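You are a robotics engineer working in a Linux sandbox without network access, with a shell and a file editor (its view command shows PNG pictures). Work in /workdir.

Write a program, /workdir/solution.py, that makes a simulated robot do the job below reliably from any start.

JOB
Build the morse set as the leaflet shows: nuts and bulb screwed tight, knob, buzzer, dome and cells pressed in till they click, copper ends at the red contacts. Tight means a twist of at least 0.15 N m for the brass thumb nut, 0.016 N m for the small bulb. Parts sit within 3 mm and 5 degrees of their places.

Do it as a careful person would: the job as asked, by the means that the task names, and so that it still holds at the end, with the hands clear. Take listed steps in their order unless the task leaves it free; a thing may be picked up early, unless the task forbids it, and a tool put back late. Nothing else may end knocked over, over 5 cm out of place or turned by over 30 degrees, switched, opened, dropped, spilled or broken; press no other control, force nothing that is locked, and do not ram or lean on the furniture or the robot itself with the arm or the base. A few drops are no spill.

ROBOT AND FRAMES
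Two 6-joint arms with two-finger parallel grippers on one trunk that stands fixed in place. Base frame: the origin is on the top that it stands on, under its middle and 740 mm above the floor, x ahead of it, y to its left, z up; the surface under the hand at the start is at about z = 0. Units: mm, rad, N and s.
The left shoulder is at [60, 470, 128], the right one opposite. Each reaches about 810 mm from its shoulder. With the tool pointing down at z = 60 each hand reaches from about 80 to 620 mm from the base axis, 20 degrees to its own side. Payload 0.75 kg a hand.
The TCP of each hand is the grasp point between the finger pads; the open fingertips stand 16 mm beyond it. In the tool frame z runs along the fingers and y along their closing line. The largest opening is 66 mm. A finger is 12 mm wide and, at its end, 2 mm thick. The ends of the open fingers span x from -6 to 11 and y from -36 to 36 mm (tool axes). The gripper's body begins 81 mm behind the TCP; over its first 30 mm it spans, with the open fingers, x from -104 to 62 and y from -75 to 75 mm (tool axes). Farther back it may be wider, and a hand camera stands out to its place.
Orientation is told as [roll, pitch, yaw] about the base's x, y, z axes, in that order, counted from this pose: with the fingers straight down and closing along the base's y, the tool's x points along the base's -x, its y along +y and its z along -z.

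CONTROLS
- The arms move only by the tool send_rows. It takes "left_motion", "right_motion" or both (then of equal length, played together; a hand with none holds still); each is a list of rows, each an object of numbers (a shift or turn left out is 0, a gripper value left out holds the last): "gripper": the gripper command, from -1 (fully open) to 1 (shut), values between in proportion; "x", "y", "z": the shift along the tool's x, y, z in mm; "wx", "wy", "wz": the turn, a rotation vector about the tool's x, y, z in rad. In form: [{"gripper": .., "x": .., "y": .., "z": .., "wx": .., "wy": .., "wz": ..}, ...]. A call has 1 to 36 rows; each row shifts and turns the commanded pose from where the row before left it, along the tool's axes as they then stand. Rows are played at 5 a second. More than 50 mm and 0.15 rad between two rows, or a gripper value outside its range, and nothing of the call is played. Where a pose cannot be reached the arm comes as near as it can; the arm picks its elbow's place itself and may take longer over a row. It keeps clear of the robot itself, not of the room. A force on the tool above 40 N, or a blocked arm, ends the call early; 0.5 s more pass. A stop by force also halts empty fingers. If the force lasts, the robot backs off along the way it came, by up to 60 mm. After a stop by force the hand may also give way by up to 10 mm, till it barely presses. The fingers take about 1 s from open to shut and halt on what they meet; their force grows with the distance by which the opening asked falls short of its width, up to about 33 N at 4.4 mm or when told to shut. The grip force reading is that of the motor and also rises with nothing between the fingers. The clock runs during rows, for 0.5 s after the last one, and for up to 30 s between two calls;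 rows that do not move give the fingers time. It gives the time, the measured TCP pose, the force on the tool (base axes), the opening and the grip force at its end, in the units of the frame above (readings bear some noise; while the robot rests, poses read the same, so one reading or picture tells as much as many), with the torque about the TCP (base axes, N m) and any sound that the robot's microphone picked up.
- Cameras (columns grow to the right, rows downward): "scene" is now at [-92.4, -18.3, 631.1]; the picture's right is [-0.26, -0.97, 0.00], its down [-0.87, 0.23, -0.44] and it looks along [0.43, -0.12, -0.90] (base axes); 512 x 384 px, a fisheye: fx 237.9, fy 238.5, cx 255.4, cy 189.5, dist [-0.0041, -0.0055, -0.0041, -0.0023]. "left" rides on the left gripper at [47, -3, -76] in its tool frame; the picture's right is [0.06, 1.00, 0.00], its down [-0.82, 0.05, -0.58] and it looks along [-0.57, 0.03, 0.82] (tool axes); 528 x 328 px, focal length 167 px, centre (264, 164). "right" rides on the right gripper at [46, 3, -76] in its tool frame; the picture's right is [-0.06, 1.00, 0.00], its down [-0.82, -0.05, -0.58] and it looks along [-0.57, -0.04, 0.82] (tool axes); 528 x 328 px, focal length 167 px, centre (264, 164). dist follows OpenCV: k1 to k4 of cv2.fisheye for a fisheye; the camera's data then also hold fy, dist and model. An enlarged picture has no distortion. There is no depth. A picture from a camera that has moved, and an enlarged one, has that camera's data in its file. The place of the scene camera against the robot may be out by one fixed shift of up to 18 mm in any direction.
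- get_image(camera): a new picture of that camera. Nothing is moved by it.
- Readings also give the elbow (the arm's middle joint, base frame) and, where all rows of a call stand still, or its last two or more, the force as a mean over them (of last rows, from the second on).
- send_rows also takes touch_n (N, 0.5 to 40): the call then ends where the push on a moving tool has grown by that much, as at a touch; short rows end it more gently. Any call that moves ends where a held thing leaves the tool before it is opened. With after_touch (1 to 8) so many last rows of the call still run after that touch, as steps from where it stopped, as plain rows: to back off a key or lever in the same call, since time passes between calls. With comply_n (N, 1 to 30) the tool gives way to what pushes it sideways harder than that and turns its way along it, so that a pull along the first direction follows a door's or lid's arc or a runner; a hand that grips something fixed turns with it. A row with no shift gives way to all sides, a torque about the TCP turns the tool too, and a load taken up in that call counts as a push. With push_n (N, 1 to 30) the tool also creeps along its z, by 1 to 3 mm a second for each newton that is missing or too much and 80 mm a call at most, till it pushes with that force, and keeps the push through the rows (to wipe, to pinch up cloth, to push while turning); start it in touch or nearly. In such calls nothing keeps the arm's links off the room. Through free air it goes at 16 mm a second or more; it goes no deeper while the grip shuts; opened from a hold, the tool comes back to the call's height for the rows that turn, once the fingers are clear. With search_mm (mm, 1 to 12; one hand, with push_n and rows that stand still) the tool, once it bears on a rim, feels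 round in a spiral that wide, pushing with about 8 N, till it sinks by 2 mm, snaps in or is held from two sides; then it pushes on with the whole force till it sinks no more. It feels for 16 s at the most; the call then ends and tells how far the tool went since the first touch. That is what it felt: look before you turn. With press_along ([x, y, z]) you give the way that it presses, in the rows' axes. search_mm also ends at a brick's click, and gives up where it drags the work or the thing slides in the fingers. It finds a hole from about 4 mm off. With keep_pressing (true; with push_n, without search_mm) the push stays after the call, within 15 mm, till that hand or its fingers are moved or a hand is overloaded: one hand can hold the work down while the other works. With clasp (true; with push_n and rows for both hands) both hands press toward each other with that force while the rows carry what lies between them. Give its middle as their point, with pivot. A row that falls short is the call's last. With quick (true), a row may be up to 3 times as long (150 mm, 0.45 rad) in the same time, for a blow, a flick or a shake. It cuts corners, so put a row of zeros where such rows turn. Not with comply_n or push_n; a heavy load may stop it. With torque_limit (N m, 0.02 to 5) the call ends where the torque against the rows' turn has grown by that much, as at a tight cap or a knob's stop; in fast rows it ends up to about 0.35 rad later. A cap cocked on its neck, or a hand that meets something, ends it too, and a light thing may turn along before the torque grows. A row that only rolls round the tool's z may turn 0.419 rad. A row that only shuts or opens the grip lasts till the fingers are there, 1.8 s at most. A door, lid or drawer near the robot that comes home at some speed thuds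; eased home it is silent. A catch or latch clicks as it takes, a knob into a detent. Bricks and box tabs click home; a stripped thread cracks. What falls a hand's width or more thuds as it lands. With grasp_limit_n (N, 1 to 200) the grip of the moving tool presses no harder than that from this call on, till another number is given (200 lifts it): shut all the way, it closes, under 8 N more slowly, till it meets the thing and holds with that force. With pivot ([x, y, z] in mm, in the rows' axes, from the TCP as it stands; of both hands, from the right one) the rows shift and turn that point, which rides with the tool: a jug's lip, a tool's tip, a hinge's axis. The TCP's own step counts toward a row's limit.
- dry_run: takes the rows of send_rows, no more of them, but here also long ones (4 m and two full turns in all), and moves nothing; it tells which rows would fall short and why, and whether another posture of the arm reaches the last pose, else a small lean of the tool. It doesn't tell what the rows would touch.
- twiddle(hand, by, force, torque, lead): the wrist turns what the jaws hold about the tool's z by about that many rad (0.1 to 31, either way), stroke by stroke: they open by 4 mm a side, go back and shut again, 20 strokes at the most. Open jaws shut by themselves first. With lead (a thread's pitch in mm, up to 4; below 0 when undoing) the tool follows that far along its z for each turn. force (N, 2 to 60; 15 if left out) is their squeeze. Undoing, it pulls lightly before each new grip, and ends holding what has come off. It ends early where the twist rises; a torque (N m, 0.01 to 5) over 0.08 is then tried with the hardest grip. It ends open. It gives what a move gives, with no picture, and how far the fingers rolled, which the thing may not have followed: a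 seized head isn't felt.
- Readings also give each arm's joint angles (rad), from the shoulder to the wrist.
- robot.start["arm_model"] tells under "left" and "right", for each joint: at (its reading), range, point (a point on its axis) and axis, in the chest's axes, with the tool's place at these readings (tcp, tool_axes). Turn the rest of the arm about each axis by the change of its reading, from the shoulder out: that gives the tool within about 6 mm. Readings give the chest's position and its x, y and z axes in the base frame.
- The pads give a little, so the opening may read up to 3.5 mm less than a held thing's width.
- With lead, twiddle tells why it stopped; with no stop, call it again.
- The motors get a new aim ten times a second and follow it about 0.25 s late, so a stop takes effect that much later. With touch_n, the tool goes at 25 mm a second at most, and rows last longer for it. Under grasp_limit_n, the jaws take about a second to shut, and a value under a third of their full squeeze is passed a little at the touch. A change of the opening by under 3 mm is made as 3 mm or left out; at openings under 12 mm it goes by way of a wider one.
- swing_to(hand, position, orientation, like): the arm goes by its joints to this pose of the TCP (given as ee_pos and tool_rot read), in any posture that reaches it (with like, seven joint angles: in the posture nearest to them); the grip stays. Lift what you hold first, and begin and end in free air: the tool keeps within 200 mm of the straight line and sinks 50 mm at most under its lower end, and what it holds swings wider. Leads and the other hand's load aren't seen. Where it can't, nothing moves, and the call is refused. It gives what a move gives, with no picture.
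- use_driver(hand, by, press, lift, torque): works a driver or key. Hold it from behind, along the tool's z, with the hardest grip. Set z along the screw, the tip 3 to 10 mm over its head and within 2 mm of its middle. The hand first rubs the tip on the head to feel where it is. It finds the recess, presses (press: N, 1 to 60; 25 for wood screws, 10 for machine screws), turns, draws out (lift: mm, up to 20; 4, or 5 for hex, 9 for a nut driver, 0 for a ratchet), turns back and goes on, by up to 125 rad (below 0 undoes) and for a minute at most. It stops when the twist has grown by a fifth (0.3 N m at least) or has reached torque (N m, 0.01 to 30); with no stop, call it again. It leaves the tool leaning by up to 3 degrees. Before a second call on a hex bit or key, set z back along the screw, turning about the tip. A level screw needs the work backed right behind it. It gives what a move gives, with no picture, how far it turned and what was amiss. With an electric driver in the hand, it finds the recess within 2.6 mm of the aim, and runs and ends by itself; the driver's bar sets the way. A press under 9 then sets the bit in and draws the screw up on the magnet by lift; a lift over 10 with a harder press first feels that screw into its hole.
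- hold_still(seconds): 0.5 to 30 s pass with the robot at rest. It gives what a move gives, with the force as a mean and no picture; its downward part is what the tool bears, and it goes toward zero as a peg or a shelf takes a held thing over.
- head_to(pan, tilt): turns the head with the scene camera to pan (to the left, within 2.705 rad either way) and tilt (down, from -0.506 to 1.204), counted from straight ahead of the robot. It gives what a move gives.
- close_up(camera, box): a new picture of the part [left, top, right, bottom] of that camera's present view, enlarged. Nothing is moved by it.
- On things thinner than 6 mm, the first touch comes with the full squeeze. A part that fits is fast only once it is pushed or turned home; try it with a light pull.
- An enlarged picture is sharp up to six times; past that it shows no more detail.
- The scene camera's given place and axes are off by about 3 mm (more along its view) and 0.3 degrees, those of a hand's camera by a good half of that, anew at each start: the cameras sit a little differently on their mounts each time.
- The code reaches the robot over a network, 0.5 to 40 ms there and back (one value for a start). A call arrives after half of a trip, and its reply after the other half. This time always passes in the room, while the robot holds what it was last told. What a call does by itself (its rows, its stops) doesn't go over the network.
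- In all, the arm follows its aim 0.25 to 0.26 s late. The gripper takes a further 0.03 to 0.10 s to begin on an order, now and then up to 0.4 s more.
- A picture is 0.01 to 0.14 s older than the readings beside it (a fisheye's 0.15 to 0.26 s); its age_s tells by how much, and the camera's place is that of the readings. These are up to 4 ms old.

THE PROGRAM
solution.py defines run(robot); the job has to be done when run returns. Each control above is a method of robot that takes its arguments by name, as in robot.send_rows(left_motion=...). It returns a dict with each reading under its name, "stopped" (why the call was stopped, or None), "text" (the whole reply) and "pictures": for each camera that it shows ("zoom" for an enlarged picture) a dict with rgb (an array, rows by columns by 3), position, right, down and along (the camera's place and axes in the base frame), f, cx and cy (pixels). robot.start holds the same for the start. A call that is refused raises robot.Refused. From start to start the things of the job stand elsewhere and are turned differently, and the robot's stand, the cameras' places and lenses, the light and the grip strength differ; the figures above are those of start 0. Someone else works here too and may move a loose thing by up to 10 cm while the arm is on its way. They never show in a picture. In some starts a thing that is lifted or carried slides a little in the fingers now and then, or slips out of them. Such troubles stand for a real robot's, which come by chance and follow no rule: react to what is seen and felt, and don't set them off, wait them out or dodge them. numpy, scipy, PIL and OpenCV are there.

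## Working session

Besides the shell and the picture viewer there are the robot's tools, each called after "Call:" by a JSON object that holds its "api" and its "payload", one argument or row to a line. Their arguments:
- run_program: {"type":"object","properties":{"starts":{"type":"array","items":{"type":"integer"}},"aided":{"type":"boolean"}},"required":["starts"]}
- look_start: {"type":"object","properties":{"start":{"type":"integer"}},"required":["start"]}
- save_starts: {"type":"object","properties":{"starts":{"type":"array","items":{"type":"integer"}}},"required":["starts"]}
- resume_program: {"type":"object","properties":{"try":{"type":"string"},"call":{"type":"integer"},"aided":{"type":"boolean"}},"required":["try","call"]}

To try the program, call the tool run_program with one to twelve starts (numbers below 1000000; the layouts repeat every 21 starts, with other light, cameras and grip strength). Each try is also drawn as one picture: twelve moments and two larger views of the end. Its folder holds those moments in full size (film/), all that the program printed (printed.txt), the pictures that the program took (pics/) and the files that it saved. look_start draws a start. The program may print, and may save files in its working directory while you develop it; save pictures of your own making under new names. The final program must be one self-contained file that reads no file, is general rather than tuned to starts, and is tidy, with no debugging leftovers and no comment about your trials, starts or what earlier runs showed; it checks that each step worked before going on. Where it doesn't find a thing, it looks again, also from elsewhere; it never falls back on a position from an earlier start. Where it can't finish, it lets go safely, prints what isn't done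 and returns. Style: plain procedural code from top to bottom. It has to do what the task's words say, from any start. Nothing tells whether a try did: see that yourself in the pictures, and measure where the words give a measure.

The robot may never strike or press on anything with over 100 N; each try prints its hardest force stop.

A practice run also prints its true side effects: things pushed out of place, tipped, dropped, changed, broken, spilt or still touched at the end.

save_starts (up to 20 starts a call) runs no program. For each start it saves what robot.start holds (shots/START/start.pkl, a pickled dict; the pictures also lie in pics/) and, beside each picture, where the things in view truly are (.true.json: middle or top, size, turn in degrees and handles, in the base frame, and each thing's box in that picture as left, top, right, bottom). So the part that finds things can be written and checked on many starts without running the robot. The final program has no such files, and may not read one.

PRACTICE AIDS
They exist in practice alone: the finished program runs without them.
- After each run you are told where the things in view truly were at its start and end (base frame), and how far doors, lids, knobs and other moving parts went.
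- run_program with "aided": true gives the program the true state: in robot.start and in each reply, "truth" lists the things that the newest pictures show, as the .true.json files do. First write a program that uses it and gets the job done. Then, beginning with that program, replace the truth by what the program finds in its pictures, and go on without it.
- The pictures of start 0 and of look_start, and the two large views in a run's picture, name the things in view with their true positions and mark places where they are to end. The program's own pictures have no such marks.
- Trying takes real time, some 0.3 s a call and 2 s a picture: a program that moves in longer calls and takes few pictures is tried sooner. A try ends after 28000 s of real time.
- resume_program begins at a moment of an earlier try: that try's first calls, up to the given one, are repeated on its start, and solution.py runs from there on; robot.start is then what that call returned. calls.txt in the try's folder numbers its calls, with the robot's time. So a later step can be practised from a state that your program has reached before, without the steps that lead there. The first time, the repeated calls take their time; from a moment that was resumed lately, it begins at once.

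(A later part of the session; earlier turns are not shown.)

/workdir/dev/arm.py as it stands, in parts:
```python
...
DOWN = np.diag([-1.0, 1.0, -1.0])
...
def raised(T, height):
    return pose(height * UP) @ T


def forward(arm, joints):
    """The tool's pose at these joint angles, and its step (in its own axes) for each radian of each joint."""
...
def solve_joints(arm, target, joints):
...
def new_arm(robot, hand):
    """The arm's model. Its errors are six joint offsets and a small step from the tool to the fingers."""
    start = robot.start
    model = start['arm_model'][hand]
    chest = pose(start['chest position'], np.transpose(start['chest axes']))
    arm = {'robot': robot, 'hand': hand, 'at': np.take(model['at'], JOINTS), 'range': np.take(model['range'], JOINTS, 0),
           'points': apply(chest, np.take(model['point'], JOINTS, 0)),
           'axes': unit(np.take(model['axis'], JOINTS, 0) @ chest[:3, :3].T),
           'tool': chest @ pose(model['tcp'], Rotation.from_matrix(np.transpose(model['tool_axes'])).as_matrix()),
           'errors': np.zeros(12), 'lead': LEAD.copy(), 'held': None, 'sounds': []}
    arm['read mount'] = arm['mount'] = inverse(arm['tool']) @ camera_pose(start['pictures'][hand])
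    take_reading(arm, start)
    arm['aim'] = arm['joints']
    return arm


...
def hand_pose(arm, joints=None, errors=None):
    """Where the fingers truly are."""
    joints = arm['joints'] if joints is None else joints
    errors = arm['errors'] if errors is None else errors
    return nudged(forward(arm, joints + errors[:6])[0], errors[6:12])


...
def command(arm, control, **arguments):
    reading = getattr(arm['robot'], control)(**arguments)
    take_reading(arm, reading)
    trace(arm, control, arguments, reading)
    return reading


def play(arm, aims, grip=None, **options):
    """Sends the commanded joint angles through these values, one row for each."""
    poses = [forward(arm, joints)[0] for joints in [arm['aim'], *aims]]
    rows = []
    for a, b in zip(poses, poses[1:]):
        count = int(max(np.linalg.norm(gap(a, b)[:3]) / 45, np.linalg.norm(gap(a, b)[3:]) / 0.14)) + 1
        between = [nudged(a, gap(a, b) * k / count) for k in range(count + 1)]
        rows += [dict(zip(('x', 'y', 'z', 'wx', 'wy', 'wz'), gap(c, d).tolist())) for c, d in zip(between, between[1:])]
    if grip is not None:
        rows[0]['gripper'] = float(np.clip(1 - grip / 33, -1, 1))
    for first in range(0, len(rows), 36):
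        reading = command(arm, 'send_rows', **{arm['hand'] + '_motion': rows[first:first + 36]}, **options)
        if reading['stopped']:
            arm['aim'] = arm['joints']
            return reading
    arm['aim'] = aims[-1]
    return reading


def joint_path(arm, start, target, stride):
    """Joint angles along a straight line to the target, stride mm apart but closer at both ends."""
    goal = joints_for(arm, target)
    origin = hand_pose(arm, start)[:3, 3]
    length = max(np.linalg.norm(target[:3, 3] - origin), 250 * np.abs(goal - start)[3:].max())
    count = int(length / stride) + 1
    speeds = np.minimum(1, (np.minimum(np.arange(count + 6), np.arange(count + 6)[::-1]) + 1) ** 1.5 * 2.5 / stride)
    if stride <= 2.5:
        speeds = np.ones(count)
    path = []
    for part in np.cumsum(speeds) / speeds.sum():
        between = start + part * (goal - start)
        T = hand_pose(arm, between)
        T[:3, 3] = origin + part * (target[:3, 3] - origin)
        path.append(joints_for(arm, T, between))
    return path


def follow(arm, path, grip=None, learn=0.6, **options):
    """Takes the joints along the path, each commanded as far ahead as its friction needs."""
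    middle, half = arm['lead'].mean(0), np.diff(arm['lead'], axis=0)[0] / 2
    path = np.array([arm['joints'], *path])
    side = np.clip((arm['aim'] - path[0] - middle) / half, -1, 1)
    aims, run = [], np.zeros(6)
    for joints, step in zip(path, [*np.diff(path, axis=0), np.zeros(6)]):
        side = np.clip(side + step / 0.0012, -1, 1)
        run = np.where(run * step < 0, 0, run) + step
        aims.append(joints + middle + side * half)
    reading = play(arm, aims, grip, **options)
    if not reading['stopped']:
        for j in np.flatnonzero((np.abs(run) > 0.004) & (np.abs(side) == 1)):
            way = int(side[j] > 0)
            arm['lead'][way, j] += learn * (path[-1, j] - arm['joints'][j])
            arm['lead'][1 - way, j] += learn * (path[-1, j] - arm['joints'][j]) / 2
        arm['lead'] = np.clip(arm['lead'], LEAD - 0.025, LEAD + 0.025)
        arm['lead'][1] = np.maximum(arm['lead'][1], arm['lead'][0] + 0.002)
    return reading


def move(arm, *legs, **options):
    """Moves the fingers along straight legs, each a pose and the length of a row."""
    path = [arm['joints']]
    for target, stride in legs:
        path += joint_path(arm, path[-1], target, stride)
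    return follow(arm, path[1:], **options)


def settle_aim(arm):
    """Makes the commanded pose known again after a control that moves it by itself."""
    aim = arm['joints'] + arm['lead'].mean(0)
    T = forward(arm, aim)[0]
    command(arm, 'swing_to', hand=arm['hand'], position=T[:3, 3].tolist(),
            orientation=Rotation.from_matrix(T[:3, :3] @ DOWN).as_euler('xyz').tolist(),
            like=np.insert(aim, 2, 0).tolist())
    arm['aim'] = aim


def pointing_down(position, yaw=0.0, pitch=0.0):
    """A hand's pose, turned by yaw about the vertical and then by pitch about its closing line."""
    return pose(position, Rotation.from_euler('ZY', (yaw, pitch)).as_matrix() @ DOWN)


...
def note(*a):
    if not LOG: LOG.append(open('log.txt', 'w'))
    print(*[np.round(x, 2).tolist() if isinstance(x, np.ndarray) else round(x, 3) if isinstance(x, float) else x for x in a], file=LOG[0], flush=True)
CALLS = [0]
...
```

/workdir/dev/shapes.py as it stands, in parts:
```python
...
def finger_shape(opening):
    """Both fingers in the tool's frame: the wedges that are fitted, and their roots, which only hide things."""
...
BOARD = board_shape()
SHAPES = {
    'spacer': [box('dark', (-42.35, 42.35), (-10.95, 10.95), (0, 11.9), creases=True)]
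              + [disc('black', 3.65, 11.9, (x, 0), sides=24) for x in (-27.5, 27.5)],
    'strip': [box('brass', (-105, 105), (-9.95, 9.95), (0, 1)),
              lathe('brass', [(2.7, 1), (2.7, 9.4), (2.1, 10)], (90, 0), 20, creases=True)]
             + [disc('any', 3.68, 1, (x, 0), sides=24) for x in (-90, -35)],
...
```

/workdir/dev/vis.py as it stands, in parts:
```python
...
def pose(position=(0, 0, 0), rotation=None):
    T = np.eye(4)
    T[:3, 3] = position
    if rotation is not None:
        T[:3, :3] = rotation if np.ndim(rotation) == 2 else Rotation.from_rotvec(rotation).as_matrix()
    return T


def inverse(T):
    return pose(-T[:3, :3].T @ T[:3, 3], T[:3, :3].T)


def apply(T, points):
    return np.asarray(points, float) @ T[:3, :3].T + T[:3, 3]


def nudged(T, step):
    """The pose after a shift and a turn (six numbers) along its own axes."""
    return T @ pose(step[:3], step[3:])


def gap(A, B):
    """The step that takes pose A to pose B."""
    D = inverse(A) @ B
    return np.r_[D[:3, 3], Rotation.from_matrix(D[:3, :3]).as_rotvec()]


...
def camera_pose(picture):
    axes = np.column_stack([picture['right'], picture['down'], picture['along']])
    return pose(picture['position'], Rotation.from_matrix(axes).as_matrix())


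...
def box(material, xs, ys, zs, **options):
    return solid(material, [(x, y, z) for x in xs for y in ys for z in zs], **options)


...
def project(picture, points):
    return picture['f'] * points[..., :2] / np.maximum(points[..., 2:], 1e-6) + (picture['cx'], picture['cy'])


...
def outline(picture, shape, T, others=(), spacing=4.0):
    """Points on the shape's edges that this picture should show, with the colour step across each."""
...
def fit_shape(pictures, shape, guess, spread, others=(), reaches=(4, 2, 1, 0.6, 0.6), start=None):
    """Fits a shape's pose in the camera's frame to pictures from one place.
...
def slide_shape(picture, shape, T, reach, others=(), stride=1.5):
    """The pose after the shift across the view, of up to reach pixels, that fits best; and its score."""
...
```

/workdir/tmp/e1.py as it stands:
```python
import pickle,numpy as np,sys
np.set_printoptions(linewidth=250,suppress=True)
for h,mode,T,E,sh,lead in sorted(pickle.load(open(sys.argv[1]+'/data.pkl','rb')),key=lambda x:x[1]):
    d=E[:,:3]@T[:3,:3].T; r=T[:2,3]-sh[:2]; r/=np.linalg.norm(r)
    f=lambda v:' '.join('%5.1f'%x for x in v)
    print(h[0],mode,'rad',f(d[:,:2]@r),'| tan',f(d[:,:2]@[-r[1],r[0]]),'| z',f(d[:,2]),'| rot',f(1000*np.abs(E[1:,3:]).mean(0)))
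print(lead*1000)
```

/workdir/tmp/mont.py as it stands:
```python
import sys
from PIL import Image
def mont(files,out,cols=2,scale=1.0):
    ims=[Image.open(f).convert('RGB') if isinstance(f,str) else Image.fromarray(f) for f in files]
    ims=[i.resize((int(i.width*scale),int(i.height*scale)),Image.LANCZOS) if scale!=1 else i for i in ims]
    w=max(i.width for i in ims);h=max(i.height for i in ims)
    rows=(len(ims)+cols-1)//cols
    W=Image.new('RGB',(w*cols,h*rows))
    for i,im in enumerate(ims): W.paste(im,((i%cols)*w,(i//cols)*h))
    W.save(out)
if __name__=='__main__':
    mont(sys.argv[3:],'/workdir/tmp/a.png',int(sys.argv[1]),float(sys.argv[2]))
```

```bash
cd /workdir; python tmp/e1.py runs/012_start1; head -20 runs/012_start1/log.txt
```

```text
l 0 rad   1.3   0.4  -0.1  -1.5   0.3  -1.5 | tan  -1.2  -0.2   0.2   0.4   0.3  -0.3 | z   0.5  -0.3  -0.8   0.4   0.4  -3.2 | rot   0.0   1.4   0.8
l 0 rad   0.6  -0.1  -0.1   0.2  -1.4   0.9 | tan  -2.8   0.2  -0.5  -1.5  -0.7  -0.9 | z  -0.4  -1.1  -1.1  -0.7  -0.5   1.8 | rot   2.0   2.4   0.8
l 0 rad   0.6  -0.4  -0.3   0.4  -1.9   0.8 | tan  -2.1  -3.3  -1.7   0.2  -0.6  -1.4 | z   0.5  -0.2   0.1   0.6  -0.3  -0.1 | rot   4.2   3.6   3.4
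r 0 rad   2.9   0.7  -2.2  -2.3   1.7  -0.5 | tan   1.1  -0.1  -0.9   0.6   0.6  -0.3 | z   0.6  -1.8  -0.2   0.3   0.3  -1.1 | rot   2.4   1.8   4.5
r 0 rad   1.1   1.3  -0.3  -0.1  -1.6   0.3 | tan   2.8   1.5  -0.1  -0.4  -0.2  -0.2 | z   1.3   1.3   0.5  -0.8   0.2   0.0 | rot   4.2   1.6   1.8
r 0 rad  -0.1  -0.1  -0.7   0.5   0.9   0.4 | tan   2.4  -0.6  -0.5   0.3  -0.1  -0.8 | z   0.7  -1.0   0.0   0.4   0.9   1.1 | rot   2.2   2.0   3.9
l 1 rad   1.1   0.7  -0.4  -0.7   1.3   0.1 | tan  -3.3   1.4  -0.7  -1.0   0.1   0.5 | z   1.2  -0.1   0.4  -1.5   0.6   0.4 | rot   2.8   4.4   1.9
l 1 rad  -0.1   0.2  -0.1   0.4  -0.5  -0.2 | tan  -3.5  -0.5  -1.2   0.3  -1.2  -0.2 | z   1.7  -0.2   0.3  -0.5   0.9   0.3 | rot   2.8   2.0   3.4
l 1 rad   0.8  -1.0   0.6  -0.6   0.9  -0.6 | tan  -0.0  -1.6  -0.9  -0.4   0.1  -2.0 | z   0.2   0.1   0.6   1.1  -0.1  -0.9 | rot   3.2   3.0   2.2
r 1 rad   1.1   1.2   1.4  -0.3  -0.3  -0.6 | tan   0.1  -0.0   0.1  -1.0   1.4  -1.4 | z   1.2   1.0   1.5   0.3  -0.8   0.3 | rot   2.6   3.0   1.6
r 1 rad  -1.4  -1.1   0.2  -0.6   0.4   0.1 | tan  -2.2   1.6  -2.5   0.3   0.5  -0.1 | z  -1.6   0.3   0.7   0.0  -0.2  -0.3 | rot   1.4   2.2   1.5
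r 1 rad   0.0  -0.3   0.2   0.1  -0.6   0.4 | tan   0.4  -2.0   1.9  -1.7   1.1  -0.6 | z  -0.4   0.2  -0.3   0.6   0.9  -0.2 | rot   2.0   2.6   4.4
l 2 rad   0.3  -0.5  -0.3   1.5   0.1  -2.7 | tan   0.8  -2.1  -2.2  -2.9  -2.8  -3.5 | z   1.2  -1.4   1.5  -0.5   0.9  -2.8 | rot   2.8   2.4   2.9
l 2 rad   0.9  -0.1  -0.5  -0.4  -0.5  -0.1 | tan   0.8  -0.6  -1.8  -1.5  -0.7   0.2 | z  -0.1   0.8  -1.4  -0.6  -0.1  -0.3 | rot   1.4   2.0   2.3
l 2 rad   0.8   1.6   0.4  -0.8  -0.2  -0.2 | tan  -2.6  -1.7  -2.1  -1.9  -2.6  -2.6 | z  -0.2   1.2  -0.0  -0.8   0.1  -0.2 | rot   4.0   1.4   3.8
r 2 rad   0.7   0.9  -0.3   0.3   0.0  -0.2 | tan  -0.4  -1.2   0.5  -0.7   1.0  -1.3 | z   1.0  -0.1   0.5   0.2   0.4  -1.6 | rot   1.2   2.4   2.4
r 2 rad   0.1   0.2   1.4   0.8  -0.2  -0.6 | tan  -1.8  -0.1   0.8  -0.5   0.3   0.1 | z   0.8  -1.4   1.1  -0.4  -0.0   0.0 | rot   2.0   2.0   1.6
r 2 rad   1.0   1.6   1.6   0.2   0.4   1.0 | tan   2.0  -1.7  -0.4   0.0  -1.6  -0.0 | z   0.9   0.5   0.4   0.6  -0.8   0.7 | rot   3.0   2.6   3.2
l 3 rad   0.6  -0.6   0.8  -0.2   0.5  -0.5 | tan  -1.8  -1.0  -1.8  -0.9  -0.9  -0.8 | z   1.0   0.4   1.3  -0.6   0.8   1.0 | rot   0.8   4.4   4.1
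l 3 rad   0.2   0.1  -0.1  -0.3   0.6  -0.6 | tan  -2.7  -2.4  -1.9  -4.3  -2.8  -3.7 | z   0.8  -2.4   1.5   0.3   1.1  -0.1 | rot   3.4   2.4   5.5
l 3 rad   0.6   0.6   0.6   0.9   2.5   2.8 | tan   0.3  -1.8  -2.8  -5.0  -3.2  -3.9 | z   0.8   0.2  -0.1   1.0   2.1   2.2 | rot   1.8   2.2   5.1
r 3 rad   0.6  -0.1  -0.5  -0.4  -0.3  -1.8 | tan   0.3  -1.0   1.2   0.6   2.0   0.7 | z   0.2   1.3  -0.7   0.3  -0.4   0.1 | rot   2.4   2.2   3.1
r 3 rad  -0.2   0.3  -0.1   0.7  -1.1   0.7 | tan   0.4   0.0   0.2   0.2  -0.5   0.0 | z  -0.2  -0.4   0.2   0.3   0.5   0.4 | rot   2.8   1.6   4.0
r 3 rad   0.1   0.2   0.1   0.7  -1.1  -0.3 | tan  -1.4  -1.0   0.3  -1.0  -0.2  -0.9 | z   2.1   1.7  -0.9  -0.6   0.4   1.1 | rot   3.8   3.2   2.2
[[ -5.96774853 -32.51178324   4.12304921  -7.12964288 -22.15648707  -3.48208966]
 [  1.51612574  -4.3549866   19.3643678    0.74071424  -6.20064185   4.27669015]]
   #1 l swing_to 0  t 0.7 [395.8, 469.6, 284.2] w 66.0 F [0.2, -0.3, -3.6]
   #2 l send_rows 36  t 8.5 [136.1, 16.7, 85.2] w 66.0 F [1.2, -1.6, 4.6]
   #3 l send_rows 7  t 10.4 [135.9, 17.0, 70.5] w 66.0 F [0.8, -2.7, 3.7]
   #4 l send_rows 2  t 11.3 [136.7, 18.1, 69.7] w 66.0 F [1.9, -11.9, -0.1]
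   #5 l send_rows 2  t 12.2 [137.0, 18.6, 69.2] w 66.0 F [2.0, -15.2, -1.1]
   #6 l send_rows 2  t 13.1 [137.0, 20.0, 70.4] w 66.0 F [1.1, -4.1, -5.2]
   #7 l send_rows 2  t 14.0 [137.2, 18.2, 70.4] w 66.0 F [-2.3, 12.3, -0.4]
   #8 l send_rows 2  t 14.9 [136.3, 19.9, 66.8] w 66.0 F [1.7, -11.0, 1.0]
   #9 l send_rows 29  t 21.2 [102.7, 44.2, 71.2] w 66.0 F [0.6, -2.8, 4.4]
   #10 l send_rows 11  t 24.0 [107.3, 45.1, 69.9] w 66.0 F [-0.2, -1.5, 4.1]
   #11 l send_rows 11  t 26.7 [105.1, 46.0, 70.4] w 66.0 F [1.3, -1.9, 4.7]
   #12 l send_rows 11  t 29.4 [104.8, 46.3, 68.5] w 66.0 F [-0.8, 0.2, 3.3]
   #13 l send_rows 11  t 32.1 [106.1, 44.4, 70.6] w 66.0 F [0.6, -2.3, 3.1]
   #14 l send_rows 11  t 34.8 [106.3, 45.6, 70.4] w 66.0 F [-0.4, -1.2, 4.4]
   #15 l send_rows 29  t 41.1 [136.2, 41.3, 71.2] w 66.0 F [-0.3, -2.0, 3.7]
   #16 l send_rows 13  t 44.3 [133.2, 41.6, 68.6] w 66.0 F [-0.7, 4.7, 0.0]
   #17 l send_rows 15  t 47.8 [133.1, 41.4, 71.5] w 66.0 F [-0.6, -3.2, 5.2]
   #18 l send_rows 14  t 51.1 [132.7, 39.5, 69.5] w 66.0 F [1.0, -1.8, 4.6]
   #19 l send_rows 15  t 54.6 [132.6, 40.9, 70.9] w 66.0 F [1.1, -1.1, 4.2]
   #20 l send_rows 14  t 57.9 [131.4, 43.5, 67.2] w 66.0 F [-0.3, 5.3, 0.7]
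```

```bash
cd /workdir; python - <<'E'
import pickle,numpy as np
np.set_printoptions(linewidth=250,suppress=True)
for h,mode,T,E,sh,lead in pickle.load(open('runs/012_start1/data.pkl','rb')):
    print(h,mode,(lead*1000).round().astype(int).tolist())
E
grep " r " runs/012_start1/log.txt | awk 'NR%6==4' ; sed -n 5,7p runs/012_start1/calls.txt | cut -c1-600
```

```text
left 0 [[-3, -31, -12, -5, -7, -3], [3, -6, 2, 5, 6, 3]]
left 1 [[-3, -32, -10, -2, -8, -3], [3, -8, 7, 7, 5, 3]]
left 2 [[-3, -33, -10, -2, -12, -6], [3, -9, 6, 7, 3, -3]]
left 3 [[-3, -30, -10, -2, -11, -4], [3, -4, 6, 7, 4, 2]]
left 0 [[-2, -31, -9, -3, -12, -3], [3, -5, 8, 6, 3, 4]]
left 1 [[-2, -29, -10, -2, -11, -2], [3, -1, 6, 6, 3, 5]]
left 2 [[-2, -29, -11, -2, -10, -2], [3, -2, 4, 6, 4, 6]]
left 3 [[-2, -29, -11, -2, -10, -3], [3, 0, 5, 6, 4, 2]]
left 0 [[-6, -29, -8, 0, -18, -8], [1, -2, 9, 8, 0, 0]]
left 1 [[-6, -29, -7, 0, -21, -8], [1, -2, 12, 8, -2, 0]]
left 2 [[-6, -31, -5, 1, -22, -7], [1, -4, 16, 9, -2, 3]]
left 3 [[-6, -35, 9, 1, -31, -10], [1, -12, 23, 9, -9, -4]]
right 0 [[-3, -35, -11, -5, -7, -3], [3, -9, 1, 5, 6, 5]]
right 1 [[-3, -34, -9, -6, -7, -3], [3, -7, 5, 2, 6, 5]]
right 2 [[-3, -35, -7, -7, -9, -4], [3, -9, 10, 1, 5, 4]]
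right 3 [[-3, -32, -11, -7, -6, -3], [3, -4, 2, 0, 7, 4]]
right 0 [[-6, -33, -4, -7, -13, -7], [1, -5, 14, 0, -1, 3]]
right 1 [[-6, -32, -7, -7, -13, -7], [1, -3, 9, 1, -1, 3]]
right 2 [[-6, -33, -5, -7, -13, -9], [1, -5, 13, 1, -2, 2]]
right 3 [[-6, -33, -4, -7, -15, -4], [1, -6, 15, 1, -3, 4]]
right 0 [[-6, -34, -1, -7, -21, -7], [2, -7, 20, 1, -6, 3]]
right 1 [[-6, -33, -2, -7, -21, -3], [2, -6, 20, 1, -6, 5]]
right 2 [[-6, -36, 5, -7, -22, -4], [2, -10, 23, 1, -6, 4]]
right 3 [[-6, -33, 4, -7, -22, -3], [2, -4, 19, 1, -6, 4]]
   #79 r send_rows 3  t 274.0 [214.6, -39.9, 68.2] w 66.0 F [5.0, 15.2, -1.9]
   #85 r send_rows 10  t 286.9 [208.3, -55.3, 71.0] w 66.0 F [0.1, -0.8, 3.6]
   #91 r send_rows 14  t 307.1 [221.2, -67.7, 69.9] w 66.0 F [0.3, 2.1, 3.1]
   #97 r send_rows 22  t 331.6 [235.4, -74.1, 71.3] w 66.0 F [-0.6, 1.4, 4.7]
   #103 r send_rows 3  t 358.8 [193.2, -41.7, 71.3] w 66.0 F [3.9, 13.8, -1.5]
   #109 r send_rows 11  t 371.9 [200.1, -41.7, 70.3] w 66.0 F [0.8, 1.5, 4.0]
   #115 r send_rows 14  t 392.1 [207.0, -77.3, 68.6] w 66.0 F [-1.5, -1.3, 2.5]
   #121 r send_rows 22  t 416.5 [229.9, -73.2, 69.6] w 66.0 F [0.8, 1.9, 3.9]
   #127 r send_rows 3  t 443.6 [210.7, -75.4, 69.0] w 66.0 F [4.2, 12.9, -1.2]
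   #133 r send_rows 11  t 456.5 [220.8, -71.1, 70.2] w 66.0 F [0.5, 1.8, 4.0]
   #139 r send_rows 13  t 476.4 [202.1, -36.9, 70.5] w 66.0 F [0.0, 2.9, 4.4]
   #145 r send_rows 21  t 500.7 [196.3, -53.7, 71.7] w 66.0 F [0.6, 2.1, 4.6]
5 12.2 s send_rows
6 13.1 s send_rows
7 14.0 s send_rows
```

```bash
cd /workdir; cat > solution.py <<'E'
import sys; sys.path.insert(0,'/workdir/dev')
from arm import *
import re
def run(robot):
    a=new_arm(robot,'right'); settle_aim(a)
    T=pointing_down((215,-160,90),0)
    def probe(tag):
        o=[]
        for row in ({'z':-1500},{'y':1500},{'x':-1500}):
            t=robot.dry_run(right_motion=[row])['text']; o.append(re.findall(r'short by [^;]*',t))
        note(tag,o,hand_pose(a)[:3,3],a['force'])
    move(a,(T,30)); aim=a['aim']; probe('start')
    for i in range(3): command(a,'send_rows',right_motion=[{'z':0.34}]*30+[{'z':-10.2}])
    probe('small rows')
    for i in range(3): command(a,'send_rows',right_motion=[{'wx':0.00034}]*30+[{'wx':-.0102}])
    probe('small turns')
    for i in range(2): play(a,[aim+[0,-.03,-.015,0,-.012,0],aim]*15)
    probe('crossings')
    for i in range(15): play(a,[aim+[0,-.03,-.015,0,-.012,0]]); play(a,[aim])
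    probe('crossing calls')
    for i in range(6): move(a,(raised(T,8),2.5),(T,1.5))
    play(a,[aim]); probe('cycles')
    for i in range(3): move(a,(raised(T,70),30),(raised(T,12),10),(T,2))
    play(a,[aim]); probe('big cycles')
E
```

```text
(no output)
```

Call:
{"api": "run_program", "payload": {
  "starts": [1]
}}

```text
start 1: the program ran to its end; ended at 115 s after 72 calls; force stops 0; side effects: none; picture: runs/013_start1/film.png
truly, at the start (base frame, mm): morse board middle [183.0, -18.0, 20.0], turned -90.0 degrees; spacer block middle [233.0, 190.0, 10.0], turned 0.0 degrees; brass strip middle [165.0, 265.0, 21.0], turned 0.0 degrees; brass thumb nut middle [153.0, 189.0, 11.0], turned 90.0 degrees; brass thumb nut middle [107.0, 189.0, 11.0], turned 90.0 degrees; round cell middle [218.0, -271.0, 17.0], turned -92.0 degrees; round cell middle [215.0, -341.0, 17.0], turned 88.0 degrees; key knob middle [62.0, 189.0, 15.0], turned 90.0 degrees; buzzer middle [143.0, -263.0, 14.0], turned 88.0 degrees; lamp dome middle [140.0, -343.0, 23.0], turned 88.0 degrees; orange t-shirt middle [289.0, 547.0, 31.0], its own corners (two of the hem, then the upper outer ends) [[321.0, 558.0, 9.0], [295.0, 565.0, 1.0], [231.0, 633.0, 1.0], [316.0, 447.0, 2.0]], the middle of its top edge [245.0, 530.0, 2.0], 21% lying open; buzzer parts tray middle [167.0, -304.0, 7.0], turned -92.0 degrees; magnifying glass middle [630.0, 560.0, 9.0], turned -65.0 degrees; tape measure middle [650.0, -530.0, 33.0], turned -70.0 degrees; key parts tray middle [165.0, 225.0, 10.0], turned -90.0 degrees; morse set leaflet middle [415.0, -15.0, 133.0], turned -89.0 degrees
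truly, at the end (base frame, mm): morse board middle [183.0, -18.0, 20.0], turned -90.0 degrees; spacer block middle [233.0, 190.0, 10.0], turned 0.0 degrees; brass strip middle [165.0, 265.0, 21.0], turned 0.0 degrees; brass thumb nut middle [153.0, 189.0, 11.0], turned 90.0 degrees; brass thumb nut middle [107.0, 189.0, 11.0], turned 90.0 degrees; round cell middle [218.0, -271.0, 17.0], turned -92.0 degrees; round cell middle [215.0, -341.0, 17.0], turned 88.0 degrees; key knob middle [62.0, 189.0, 15.0], turned 90.0 degrees; buzzer middle [143.0, -263.0, 14.0], turned 88.0 degrees; lamp dome middle [140.0, -343.0, 23.0], turned 88.0 degrees; buzzer parts tray middle [167.0, -304.0, 7.0], turned -92.0 degrees; morse set leaflet middle [415.0, -15.0, 133.0], turned -89.0 degrees; orange t-shirt middle [289.0, 547.0, 31.0], its own corners (two of the hem, then the upper outer ends) [[321.0, 558.0, 9.0], [295.0, 565.0, 1.0], [231.0, 633.0, 1.0], [316.0, 447.0, 2.0]], the middle of its top edge [245.0, 530.0, 2.0], 21% lying open; magnifying glass middle [630.0, 560.0, 9.0], turned -65.0 degrees; key parts tray middle [165.0, 225.0, 10.0], turned -90.0 degrees
```

```bash
cd /workdir; grep -v '#' runs/013_start1/log.txt
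```

```text
start [['short by 1194.0 mm and 0.0 rad'], ['short by 1248.0 mm and 0.0 rad'], ['short by 1160.0 mm and 0.0 rad']] [215.1, -160.1, 89.9] [-4.4, -8.8, -0.5]
small rows [['short by 1198.0 mm and 0.0 rad'], ['short by 1249.0 mm and 0.0 rad'], ['short by 1161.0 mm and 0.0 rad']] [213.7, -159.3, 87.0] [0.5, 1.0, -7.4]
small turns [['short by 1198.0 mm and 0.0 rad'], ['short by 1249.0 mm and 0.0 rad'], ['short by 1162.0 mm and 0.0 rad']] [214.6, -155.7, 92.3] [3.2, 6.9, 0.0]
crossings [['short by 1197.0 mm and 0.0 rad'], ['short by 1247.0 mm and 0.0 rad'], ['short by 1159.0 mm and 0.0 rad']] [216.7, -156.3, 96.9] [-0.4, -2.2, 0.8]
crossing calls [['short by 1197.0 mm and 0.0 rad'], ['short by 1246.0 mm and 0.0 rad'], ['short by 1159.0 mm and 0.0 rad']] [215.3, -156.4, 99.1] [0.0, 1.2, 2.8]
cycles [['short by 1198.0 mm and 0.0 rad'], ['short by 1246.0 mm and 0.0 rad'], ['short by 1158.0 mm and 0.0 rad']] [213.6, -160.5, 89.6] [2.8, 7.3, -3.9]
big cycles [['short by 1197.0 mm and 0.0 rad'], ['short by 1246.0 mm and 0.0 rad'], ['short by 1159.0 mm and 0.0 rad']] [214.8, -160.3, 88.9] [2.3, 4.8, -3.7]
```

```bash
cd /workdir/dev
python - <<'E'
s=open('arm.py').read()
a=s.index("def play("); b=s.index("def joint_path(")
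s=s[:a]+'''def play(arm, aims, grip=None, **options):
    """Sends the commanded joint angles through these values, one row for each."""
    rows, sent = [], arm['sent']
    for joints in aims:
        target = forward(arm, joints)[0]
        way = gap(sent, target)
        for left in range(int(max(np.linalg.norm(way[:3]) / 45, np.linalg.norm(way[3:]) / 0.14)) + 1, 0, -1):
            way = gap(sent, target) / left
            way = np.r_[way[:3].round(1), way[3:].round(4)]
            rows.append(dict(zip(('x', 'y', 'z', 'wx', 'wy', 'wz'), way.tolist())))
            sent = nudged(sent, way)
    if grip is not None:
        rows[0]['gripper'] = float(np.clip(1 - grip / 33, -1, 1))
    arm['aim'], arm['sent'] = aims[-1], sent
    for first in range(0, len(rows), 36):
        reading = command(arm, 'send_rows', **{arm['hand'] + '_motion': rows[first:first + 36]}, **options)
        if reading['stopped']:
            settle_aim(arm)
            break
    return reading


'''+s[b:]
s=s.replace("""    arm['aim'] = arm['joints']
    return arm""","""    settle_aim(arm)
    return arm""")
s=s.replace("""    T = forward(arm, aim)[0]
    command(arm, 'swing_to', hand=arm['hand'], position=T[:3, 3].tolist(),
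            orientation=Rotation.from_matrix(T[:3, :3] @ DOWN).as_euler('xyz').tolist(),
            like=np.insert(aim, 2, 0).tolist())
    arm['aim'] = aim""","""    T = forward(arm, aim)[0]
    position, turn = T[:3, 3].round(1), Rotation.from_matrix(T[:3, :3] @ DOWN).as_euler('xyz').round(3)
    command(arm, 'swing_to', hand=arm['hand'], position=position.tolist(), orientation=turn.tolist(),
            like=np.insert(aim, 2, 0).tolist())
    arm['aim'], arm['sent'] = aim, pose(position, Rotation.from_euler('xyz', turn).as_matrix() @ DOWN)""")
a=s.index("    aims, run = [], np.zeros(6)"); b=s.index("        arm['lead'] = np.clip(")
s=s[:a]+'''    aims, run = [], np.zeros(6)
    for joints, step in zip(path, [*np.diff(path, axis=0), np.zeros(6)]):
        side = np.clip(side + step / 0.0012, -1, 1)
        run = np.clip(run + step, -0.005, 0.005)
        aims.append(joints + middle + side * half)
    reading = play(arm, aims + aims[-1:], grip, **options)
    if not reading['stopped']:
        for j in np.flatnonzero(run * side > 0.0035):
            way = int(side[j] > 0)
            arm['lead'][way, j] += learn * (path[-1, j] - arm['joints'][j])
            arm['lead'][1 - way, j] += learn * (path[-1, j] - arm['joints'][j]) / 2
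'''+s[b:]
s=s.replace("learn=0.6","learn=0.35")
open('arm.py','w').write(s)
E
cat > see.py <<'E'
from arm import *

# ---------------------------------------------------------------- looking with a hand's camera


def scatter(mm, degrees):
    """The covariance of a pose that is unsure by so much along and about its axes."""
    return np.diag(np.r_[np.broadcast_to(mm, 3), np.radians(np.broadcast_to(degrees, 3))] ** 2)


def carried(T):
    """Turns a small step of one frame into the step of a frame that is fixed to it at T."""
    back = T[:3, :3].T
    return np.block([[back, back @ np.cross(np.eye(3), T[:3, 3]).T], [np.zeros((3, 3)), back]])


def camera_at(arm):
    return hand_pose(arm) @ arm['mount']


def photograph(arm, points=None, margin=8):
    """A picture from the hand: the whole view, or the part of it that holds these points."""
    if points is None:
        picture = arm['robot'].get_image(camera=arm['hand'])['pictures'][arm['hand']]
    else:
        lens = arm['robot'].start['pictures'][arm['hand']]
        size = np.array(lens['rgb'].shape[1::-1])
        pixels = np.clip(project(lens, apply(inverse(camera_at(arm)), points)), 0, size)
        half = size / 2 * np.clip(((np.ptp(pixels, axis=0) + 2 * margin) / size).max(), 0.22, 0.9)
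        middle = np.clip((pixels.min(0) + pixels.max(0)) / 2, half, size - half)
        window = np.r_[middle - half, middle + half].round().astype(int).tolist()
        picture = arm['robot'].close_up(camera=arm['hand'], box=window)['pictures']['zoom']
    CALLS[0] += 1  # DEV
    arm['joints'] = solve_joints(arm, camera_pose(picture) @ inverse(arm['read mount']), arm['joints'])
    return picture


def corners_of(shape, T):
    return apply(T, np.concatenate([s['corners'] for s in shape]))


def hand_bodies(arm, with_part=True):
    """The fingers and what they hold, as the camera sees them."""
    to_camera = inverse(arm['mount'])
    if arm['held'] is None:
        return [(finger_shape(arm['width']), to_camera)]
    name, T = arm['held']
    return [(finger_shape(arm['width'] + 1), to_camera)] + [(SHAPES[kind(name)], to_camera @ T)] * with_part


def kind(name):
    return name.split()[0]


def find_mount(arm):
    """Finds where the camera sits, from the open fingers in its picture."""
    fingers, guess = finger_shape(arm['width']), inverse(arm['read mount'])
    pictures = [photograph(arm), photograph(arm, apply(hand_pose(arm), [(0, -45, 16), (0, 45, 16), (0, 0, -10)]))]
    fits = [fit_shape(pictures, fingers, guess, scatter(3, 0.15), start=nudged(guess, np.r_[shift, 0, 0, 0]))
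            for shift in [(0, 0, 0), (3, 0, -2), (-3, 0, 2), (2, 0, 3), (-2, 0, -3)]]
    T, share, _ = max(fits, key=lambda fit: fit[1])
    note('mount', gap(guess, T), [round(f[1], 2) for f in fits])
    snap('mount', pictures[1], [(fingers, T)])
    if share > 0.8:
        arm['mount'] = inverse(T)
    return share > 0.8


def board_pose(place):
    return pose((place[0], place[1], 0), (0, 0, place[2]))


def start_tracking(arm, place):
    """The arm's errors and the board's place (x, y, turn) are estimated together, as in a Kalman filter."""
    arm['board'] = np.array(place, float)
    arm['doubt'] = np.diag(np.r_[0.012, 0.012, 0.012, 0.04, 0.025, 0.02, [0.6] * 3, [0.004] * 3, 10, 10, 0.04] ** 2)


def look_at_board(arm, pictures, fitted, drift=(1.0, 0.4), search=0):
    """The board's pose as these pictures show it, or None; what they show also corrects the arm's errors."""
    state = np.r_[arm['errors'], arm['board']]

    def expected(x):
        return inverse(hand_pose(arm, errors=x[:12]) @ arm['mount']) @ board_pose(x[12:])

    guess = expected(state)
    slopes = np.column_stack([gap(guess, expected(state + 1e-5 * step)) / 1e-5 for step in np.eye(15)])
    doubt = arm['doubt'] + np.diag(np.r_[np.zeros(12), drift[0], drift[0], np.radians(drift[1])] ** 2)
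    to_board = carried(arm['mount'] @ guess)
    spread = slopes @ doubt @ slopes.T + to_board @ scatter(0.3, 0.15) @ to_board.T

    def hiding(T):
        return hand_bodies(arm) + [(SHAPES[kind(name)], T @ seat) for name, seat in fitted.items()]

    T = guess
    if search:
        turns = [pose(rotation=guess[:3, 2] * angle) @ guess for angle in (-0.09, -0.045, 0, 0.045, 0.09)]
        T = max((slide_shape(pictures[0], BOARD, turn, search, hiding(turn)) for turn in turns), key=lambda s: s[1])[0]
        T = fit_shape(pictures[:1], BOARD, guess, spread, hiding(T), (6, 5, 4, 3, 2), T)[0]
    T, share, information = fit_shape(pictures, BOARD, guess, spread, hiding(T), (4, 2.5, 1.5, 0.8, 0.8), T)
    note('board', share, gap(guess, T) * [1, 1, 1, 57.3, 57.3, 57.3], 'sd', np.sqrt(np.diag(np.linalg.inv(information + np.linalg.inv(spread)))) * [1, 1, 1, 57.3, 57.3, 57.3])
    snap('board', pictures[0], [(BOARD, T)], hiding(T))
    if share < 0.7:
        return None
    gain = doubt @ slopes.T @ np.linalg.inv(spread)
    state = state + gain @ gap(guess, T)
    arm['doubt'] = doubt - gain @ (spread - np.linalg.inv(np.linalg.inv(spread) + information)) @ gain.T
    arm['errors'], arm['board'] = state[:12], state[12:]
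    note('  errors', np.degrees(state[:6]), state[6:9], np.degrees(state[9:12]), state[12:14], np.degrees(state[14]))
    return camera_at(arm) @ T


def floor_at(material, height):
    return [box(material, (-1000, 1000), (-1000, 1000), (height - 1, height), trust=0)]


def look_at_part(arm, pictures, name, expected, spread, around=(), search=0, reaches=(3, 2, 1, 0.6, 0.6)):
    """A part's pose and the share of its outline that these pictures show; around lists what else is there."""
    to_camera = inverse(camera_at(arm))
    shape, guess = SHAPES[kind(name)], to_camera @ expected
    others = hand_bodies(arm, False) + [(body, to_camera @ T) for body, T in around]
    T = guess
    if search:
        pixels = search * pictures[0]['f'] / np.linalg.norm(guess[:3, 3])
        T = slide_shape(pictures[0], shape, guess, pixels, others, max(1.5, pixels / 16))[0]
    T, share, information = fit_shape(pictures, shape, guess, spread, others, reaches, T)
    note(name, share, gap(guess, T) * [1, 1, 1, 57.3, 57.3, 57.3], 'sd', np.sqrt(np.diag(np.linalg.inv(information + np.linalg.inv(spread)))) * [1, 1, 1, 57.3, 57.3, 57.3])
    snap(name, pictures[-1], [(shape, T)], others)
    return camera_at(arm) @ T, share


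# DEV
SNAPS = [0]
def snap(tag, picture, bodies=(), others=()):
    import os
    os.makedirs('snap', exist_ok=True)
    im = cv2.resize(picture['rgb'], None, fx=1.5, fy=1.5, interpolation=cv2.INTER_CUBIC)
    for i, (sh, T) in enumerate(bodies):
        for p in outline(picture, sh, T, [b for j, b in enumerate(bodies) if j != i] + list(others))['pixels']:
            x, y = (p * 1.5).astype(int); im[y, x] = [(0, 255, 255), (255, 0, 255), (0, 255, 0)][i % 3]
    SNAPS[0] += 1
    cv2.putText(im, '%d %s' % (SNAPS[0], tag), (4, 16), 0, 0.55, (255, 255, 0), 1)
    cv2.imwrite('snap/%03d.jpg' % SNAPS[0], im[..., ::-1], [cv2.IMWRITE_JPEG_QUALITY, 93, cv2.IMWRITE_JPEG_SAMPLING_FACTOR, cv2.IMWRITE_JPEG_SAMPLING_FACTOR_444])
    note('      snap', SNAPS[0], tag)
# END
E
cat > /workdir/tmp/sn.py <<'E'
import sys,glob
sys.path.insert(0,'/workdir/tmp')
from mont import mont
d=glob.glob('/workdir/runs/%03d_*'%int(sys.argv[1]))[0]
ids=[]
for a in sys.argv[4:]:
    ids+=list(range(int(a.split('-')[0]),int(a.split('-')[1])+1)) if '-' in a else [int(a)]
mont([d+'/snap/%03d.jpg'%i for i in ids],'/workdir/tmp/a.png',int(sys.argv[2]),float(sys.argv[3]))
E
cat > exp.py <<'E'
from see import *
import pickle
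START1={'spacer':pose((233,190,4)),'strip':pose((165,265,16)),'nut 1':pose((153,189,4)),'nut 2':pose((107,189,4)),'knob':pose((62,189,4)),
 'buzzer':pose((143,-263,4)),'dome':pose((140,-343,4)),'bulb':pose((97,-301,4)),'cell 1':pose((218,-271,17),(0,0,np.radians(-2))),'cell 2':pose((215,-341,17),(0,0,np.radians(178)))}
TRAY=[(floor_at('tray',4),np.eye(4))]
def calibrate(arm,place,fitted={}):
    start_tracking(arm,place); B=board_pose(place); s=1 if arm['hand']=='left' else -1
    for k,(at,yaw) in enumerate([((-40*s,0,95),0),((-30*s,10,85),-1.4*s),((-40*s,30,85),1.2*s),((20*s,20,75),-2.4*s)]):
        T=pointing_down(apply(B,at),yaw)
        move(arm,(T,30),grip=66)
        if k==0: find_mount(arm)
        look_at_board(arm,[photograph(arm)],fitted,(0,0),24 if k==0 else 0)
def grip(arm,opening,**o):
    return command(arm,'send_rows',**{arm['hand']+'_motion':[{'gripper':float(1-opening/33)},{'x':0},{'x':0}]},**o)
def hold_pose(tips,x,yaw=0,along=0,pitch=0):
    return pointing_down((along,0,tips),yaw,pitch)@pose((-x,0,-16))
def home_in(arm,T,tol=.8,n=6,tz=1.2):
    for k in range(n):
        e=gap(T,hand_pose(arm)); note(' err',e*[1,1,1,57,57,57])
        if np.hypot(*e[:2])<tol and abs(e[2])<tz: break
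        move(arm,(T,2),learn=0)
def pick(arm,name,P,G,opening,**o):
    sh=SHAPES[kind(name)]
    move(arm,(raised(hand_pose(arm),max(0,95-hand_pose(arm)[2,3])),10),(raised(P@G,70),30),grip=66)
    P,s=look_at_part(arm,[photograph(arm,corners_of(sh,P),20)],name,P,scatter((5,5,.7),(.3,.3,5)),TRAY,8)
    move(arm,(raised(P@G,22),10),grip=opening)
    P,s=look_at_part(arm,[photograph(arm,corners_of(sh,P))],name,P,scatter((2,2,.7),(.3,.3,2)),TRAY)
    P=pose(P[:3,3],(0,0,np.arctan2(P[1,0],P[0,0])))
    move(arm,(P@G,2)); home_in(arm,P@G)
    H=inverse(hand_pose(arm))@P
    grip(arm,0,**o)
    H[1,3]=0; arm['held']=(name,H)
    in_hand(arm,TRAY)
    move(arm,(raised(P@G,15),2.5),(raised(P@G,55),10))
    in_hand(arm,TRAY)
def in_hand(arm,around,pics=None):
    name,H=arm['held']; sh=SHAPES[kind(name)]; P=hand_pose(arm)@H
    pics=pics or [photograph(arm,corners_of(sh,P))]
    P=hand_pose(arm)@H
    P,s=look_at_part(arm,pics,name,P,scatter(1,(1.5,1.5,1.5)),around)
    H=inverse(hand_pose(arm))@P; arm['held']=(name,H); note('  held',H[:3,3],np.degrees(Rotation.from_matrix(H[:3,:3]@DOWN).as_euler('xyz')))
def sight(arm,seat,fitted):
    name,H=arm['held']; sh=SHAPES[kind(name)]
    pics=[photograph(arm),photograph(arm,np.r_[corners_of(sh,hand_pose(arm)@H),corners_of(sh,board_pose(arm['board'])@seat)])]
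    B=look_at_board(arm,pics,fitted)
    in_hand(arm,[(BOARD,B)]+[(SHAPES[kind(n)],B@T) for n,T in fitted.items()],pics)
    note('  off seat',gap(B@seat,hand_pose(arm)@arm['held'][1])*[1,1,1,57.3,57.3,57.3])
    return B
def dump(arm,tag): pickle.dump({k:v for k,v in arm.items() if k not in('robot','reading')},open(tag+'.pkl','wb')); note('DUMP',tag,CALLS[0])
def load(robot,path):
    arm=pickle.load(open(path,'rb')); arm['robot']=robot
    return arm
E
cat > ../solution.py <<'E'
import sys; sys.path.insert(0,'/workdir/dev')
from exp import *
def run(robot):
    a=new_arm(robot,'left'); r=new_arm(robot,'right')
    move(a,(pointing_down((230,300,200)),30),(pointing_down((190,100,130)),30))
    calibrate(a,(186,-14,-1.55)); dump(a,'cal')
    pick(a,'spacer',START1['spacer'],hold_pose(3,3.5),44)
    seat=pose((-67.5,-55,18)); B=board_pose(a['board'])
    goal=lambda h: raised(B@seat,h)@inverse(a['held'][1])
    move(a,(goal(45),30)); B=sight(a,seat,{})
    move(a,(goal(24),2.5)); B=sight(a,seat,{})
    home_in(a,goal(23),.5); dump(a,'hover')
    move(a,(goal(15),1.5),learn=0); B=sight(a,seat,{})
    move(a,(goal(-1),2),learn=0); B=sight(a,seat,{})
    grip(a,40); a['held']=None
    move(a,(raised(hand_pose(a),50),5)); snap('after',photograph(a)); dump(a,'spacer')
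    pick(a,'strip',START1['strip'],hold_pose(-4,3.5,0,-10),44)
    seat=pose((-5,-55,30)); B=board_pose(a['board']); fitted={'spacer':pose((-67.5,-55,18))}
    move(a,(raised(hand_pose(a),15),10),(goal(45),25)); B=sight(a,seat,fitted)
    move(a,(goal(13),2.5)); B=sight(a,seat,fitted)
    home_in(a,goal(11),.5); dump(a,'hover2')
    move(a,(goal(3),1.5),learn=0); B=sight(a,seat,fitted)
    move(a,(goal(-1),2),learn=0); B=sight(a,seat,fitted)
    grip(a,40); a['held']=None
    move(a,(raised(hand_pose(a),50),5)); snap('after',photograph(a)); dump(a,'strip')
E
```

```text
(no output)
```

Call:
{"api": "run_program", "payload": {
  "starts": [1]
}}

```text
start 1: the program ran to its end; ended at 127 s after 73 calls; force stops 0; side effects: none; picture: runs/014_start1/film.png
truly, at the start (base frame, mm): morse board middle [183.0, -18.0, 20.0], turned -90.0 degrees; spacer block middle [233.0, 190.0, 10.0], turned 0.0 degrees; brass strip middle [165.0, 265.0, 21.0], turned 0.0 degrees; brass thumb nut middle [153.0, 189.0, 11.0], turned 90.0 degrees; brass thumb nut middle [107.0, 189.0, 11.0], turned 90.0 degrees; round cell middle [218.0, -271.0, 17.0], turned -92.0 degrees; round cell middle [215.0, -341.0, 17.0], turned 88.0 degrees; key knob middle [62.0, 189.0, 15.0], turned 90.0 degrees; buzzer middle [143.0, -263.0, 14.0], turned 88.0 degrees; lamp dome middle [140.0, -343.0, 23.0], turned 88.0 degrees; orange t-shirt middle [289.0, 547.0, 31.0], its own corners (two of the hem, then the upper outer ends) [[321.0, 558.0, 9.0], [295.0, 565.0, 1.0], [231.0, 633.0, 1.0], [316.0, 447.0, 2.0]], the middle of its top edge [245.0, 530.0, 2.0], 21% lying open; buzzer parts tray middle [167.0, -304.0, 7.0], turned -92.0 degrees; magnifying glass middle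 [630.0, 560.0, 9.0], turned -65.0 degrees; tape measure middle [650.0, -530.0, 33.0], turned -70.0 degrees; key parts tray middle [165.0, 225.0, 10.0], turned -90.0 degrees; morse set leaflet middle [415.0, -15.0, 133.0], turned -89.0 degrees
truly, at the end (base frame, mm): morse board middle [183.0, -18.0, 20.0], turned -90.0 degrees; spacer block middle [128.0, 48.0, 24.0], turned -90.0 degrees; brass strip middle [126.0, -16.0, 40.0], turned -90.0 degrees; brass thumb nut middle [153.0, 189.0, 11.0], turned 90.0 degrees; brass thumb nut middle [107.0, 189.0, 11.0], turned 90.0 degrees; round cell middle [218.0, -271.0, 17.0], turned -92.0 degrees; round cell middle [215.0, -341.0, 17.0], turned 88.0 degrees; key knob middle [62.0, 189.0, 15.0], turned 90.0 degrees; buzzer middle [143.0, -263.0, 14.0], turned 88.0 degrees; small bulb middle [97.0, -301.0, 19.0], turned 88.0 degrees; lamp dome middle [140.0, -343.0, 23.0], turned 88.0 degrees; key parts tray middle [165.0, 225.0, 10.0], turned -90.0 degrees; morse set leaflet middle [415.0, -15.0, 133.0], turned -89.0 degrees; buzzer parts tray middle [167.0, -304.0, 7.0], turned -92.0 degrees; tape measure middle [650.0, -530.0, 33.0], turned -70.0 degrees
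```

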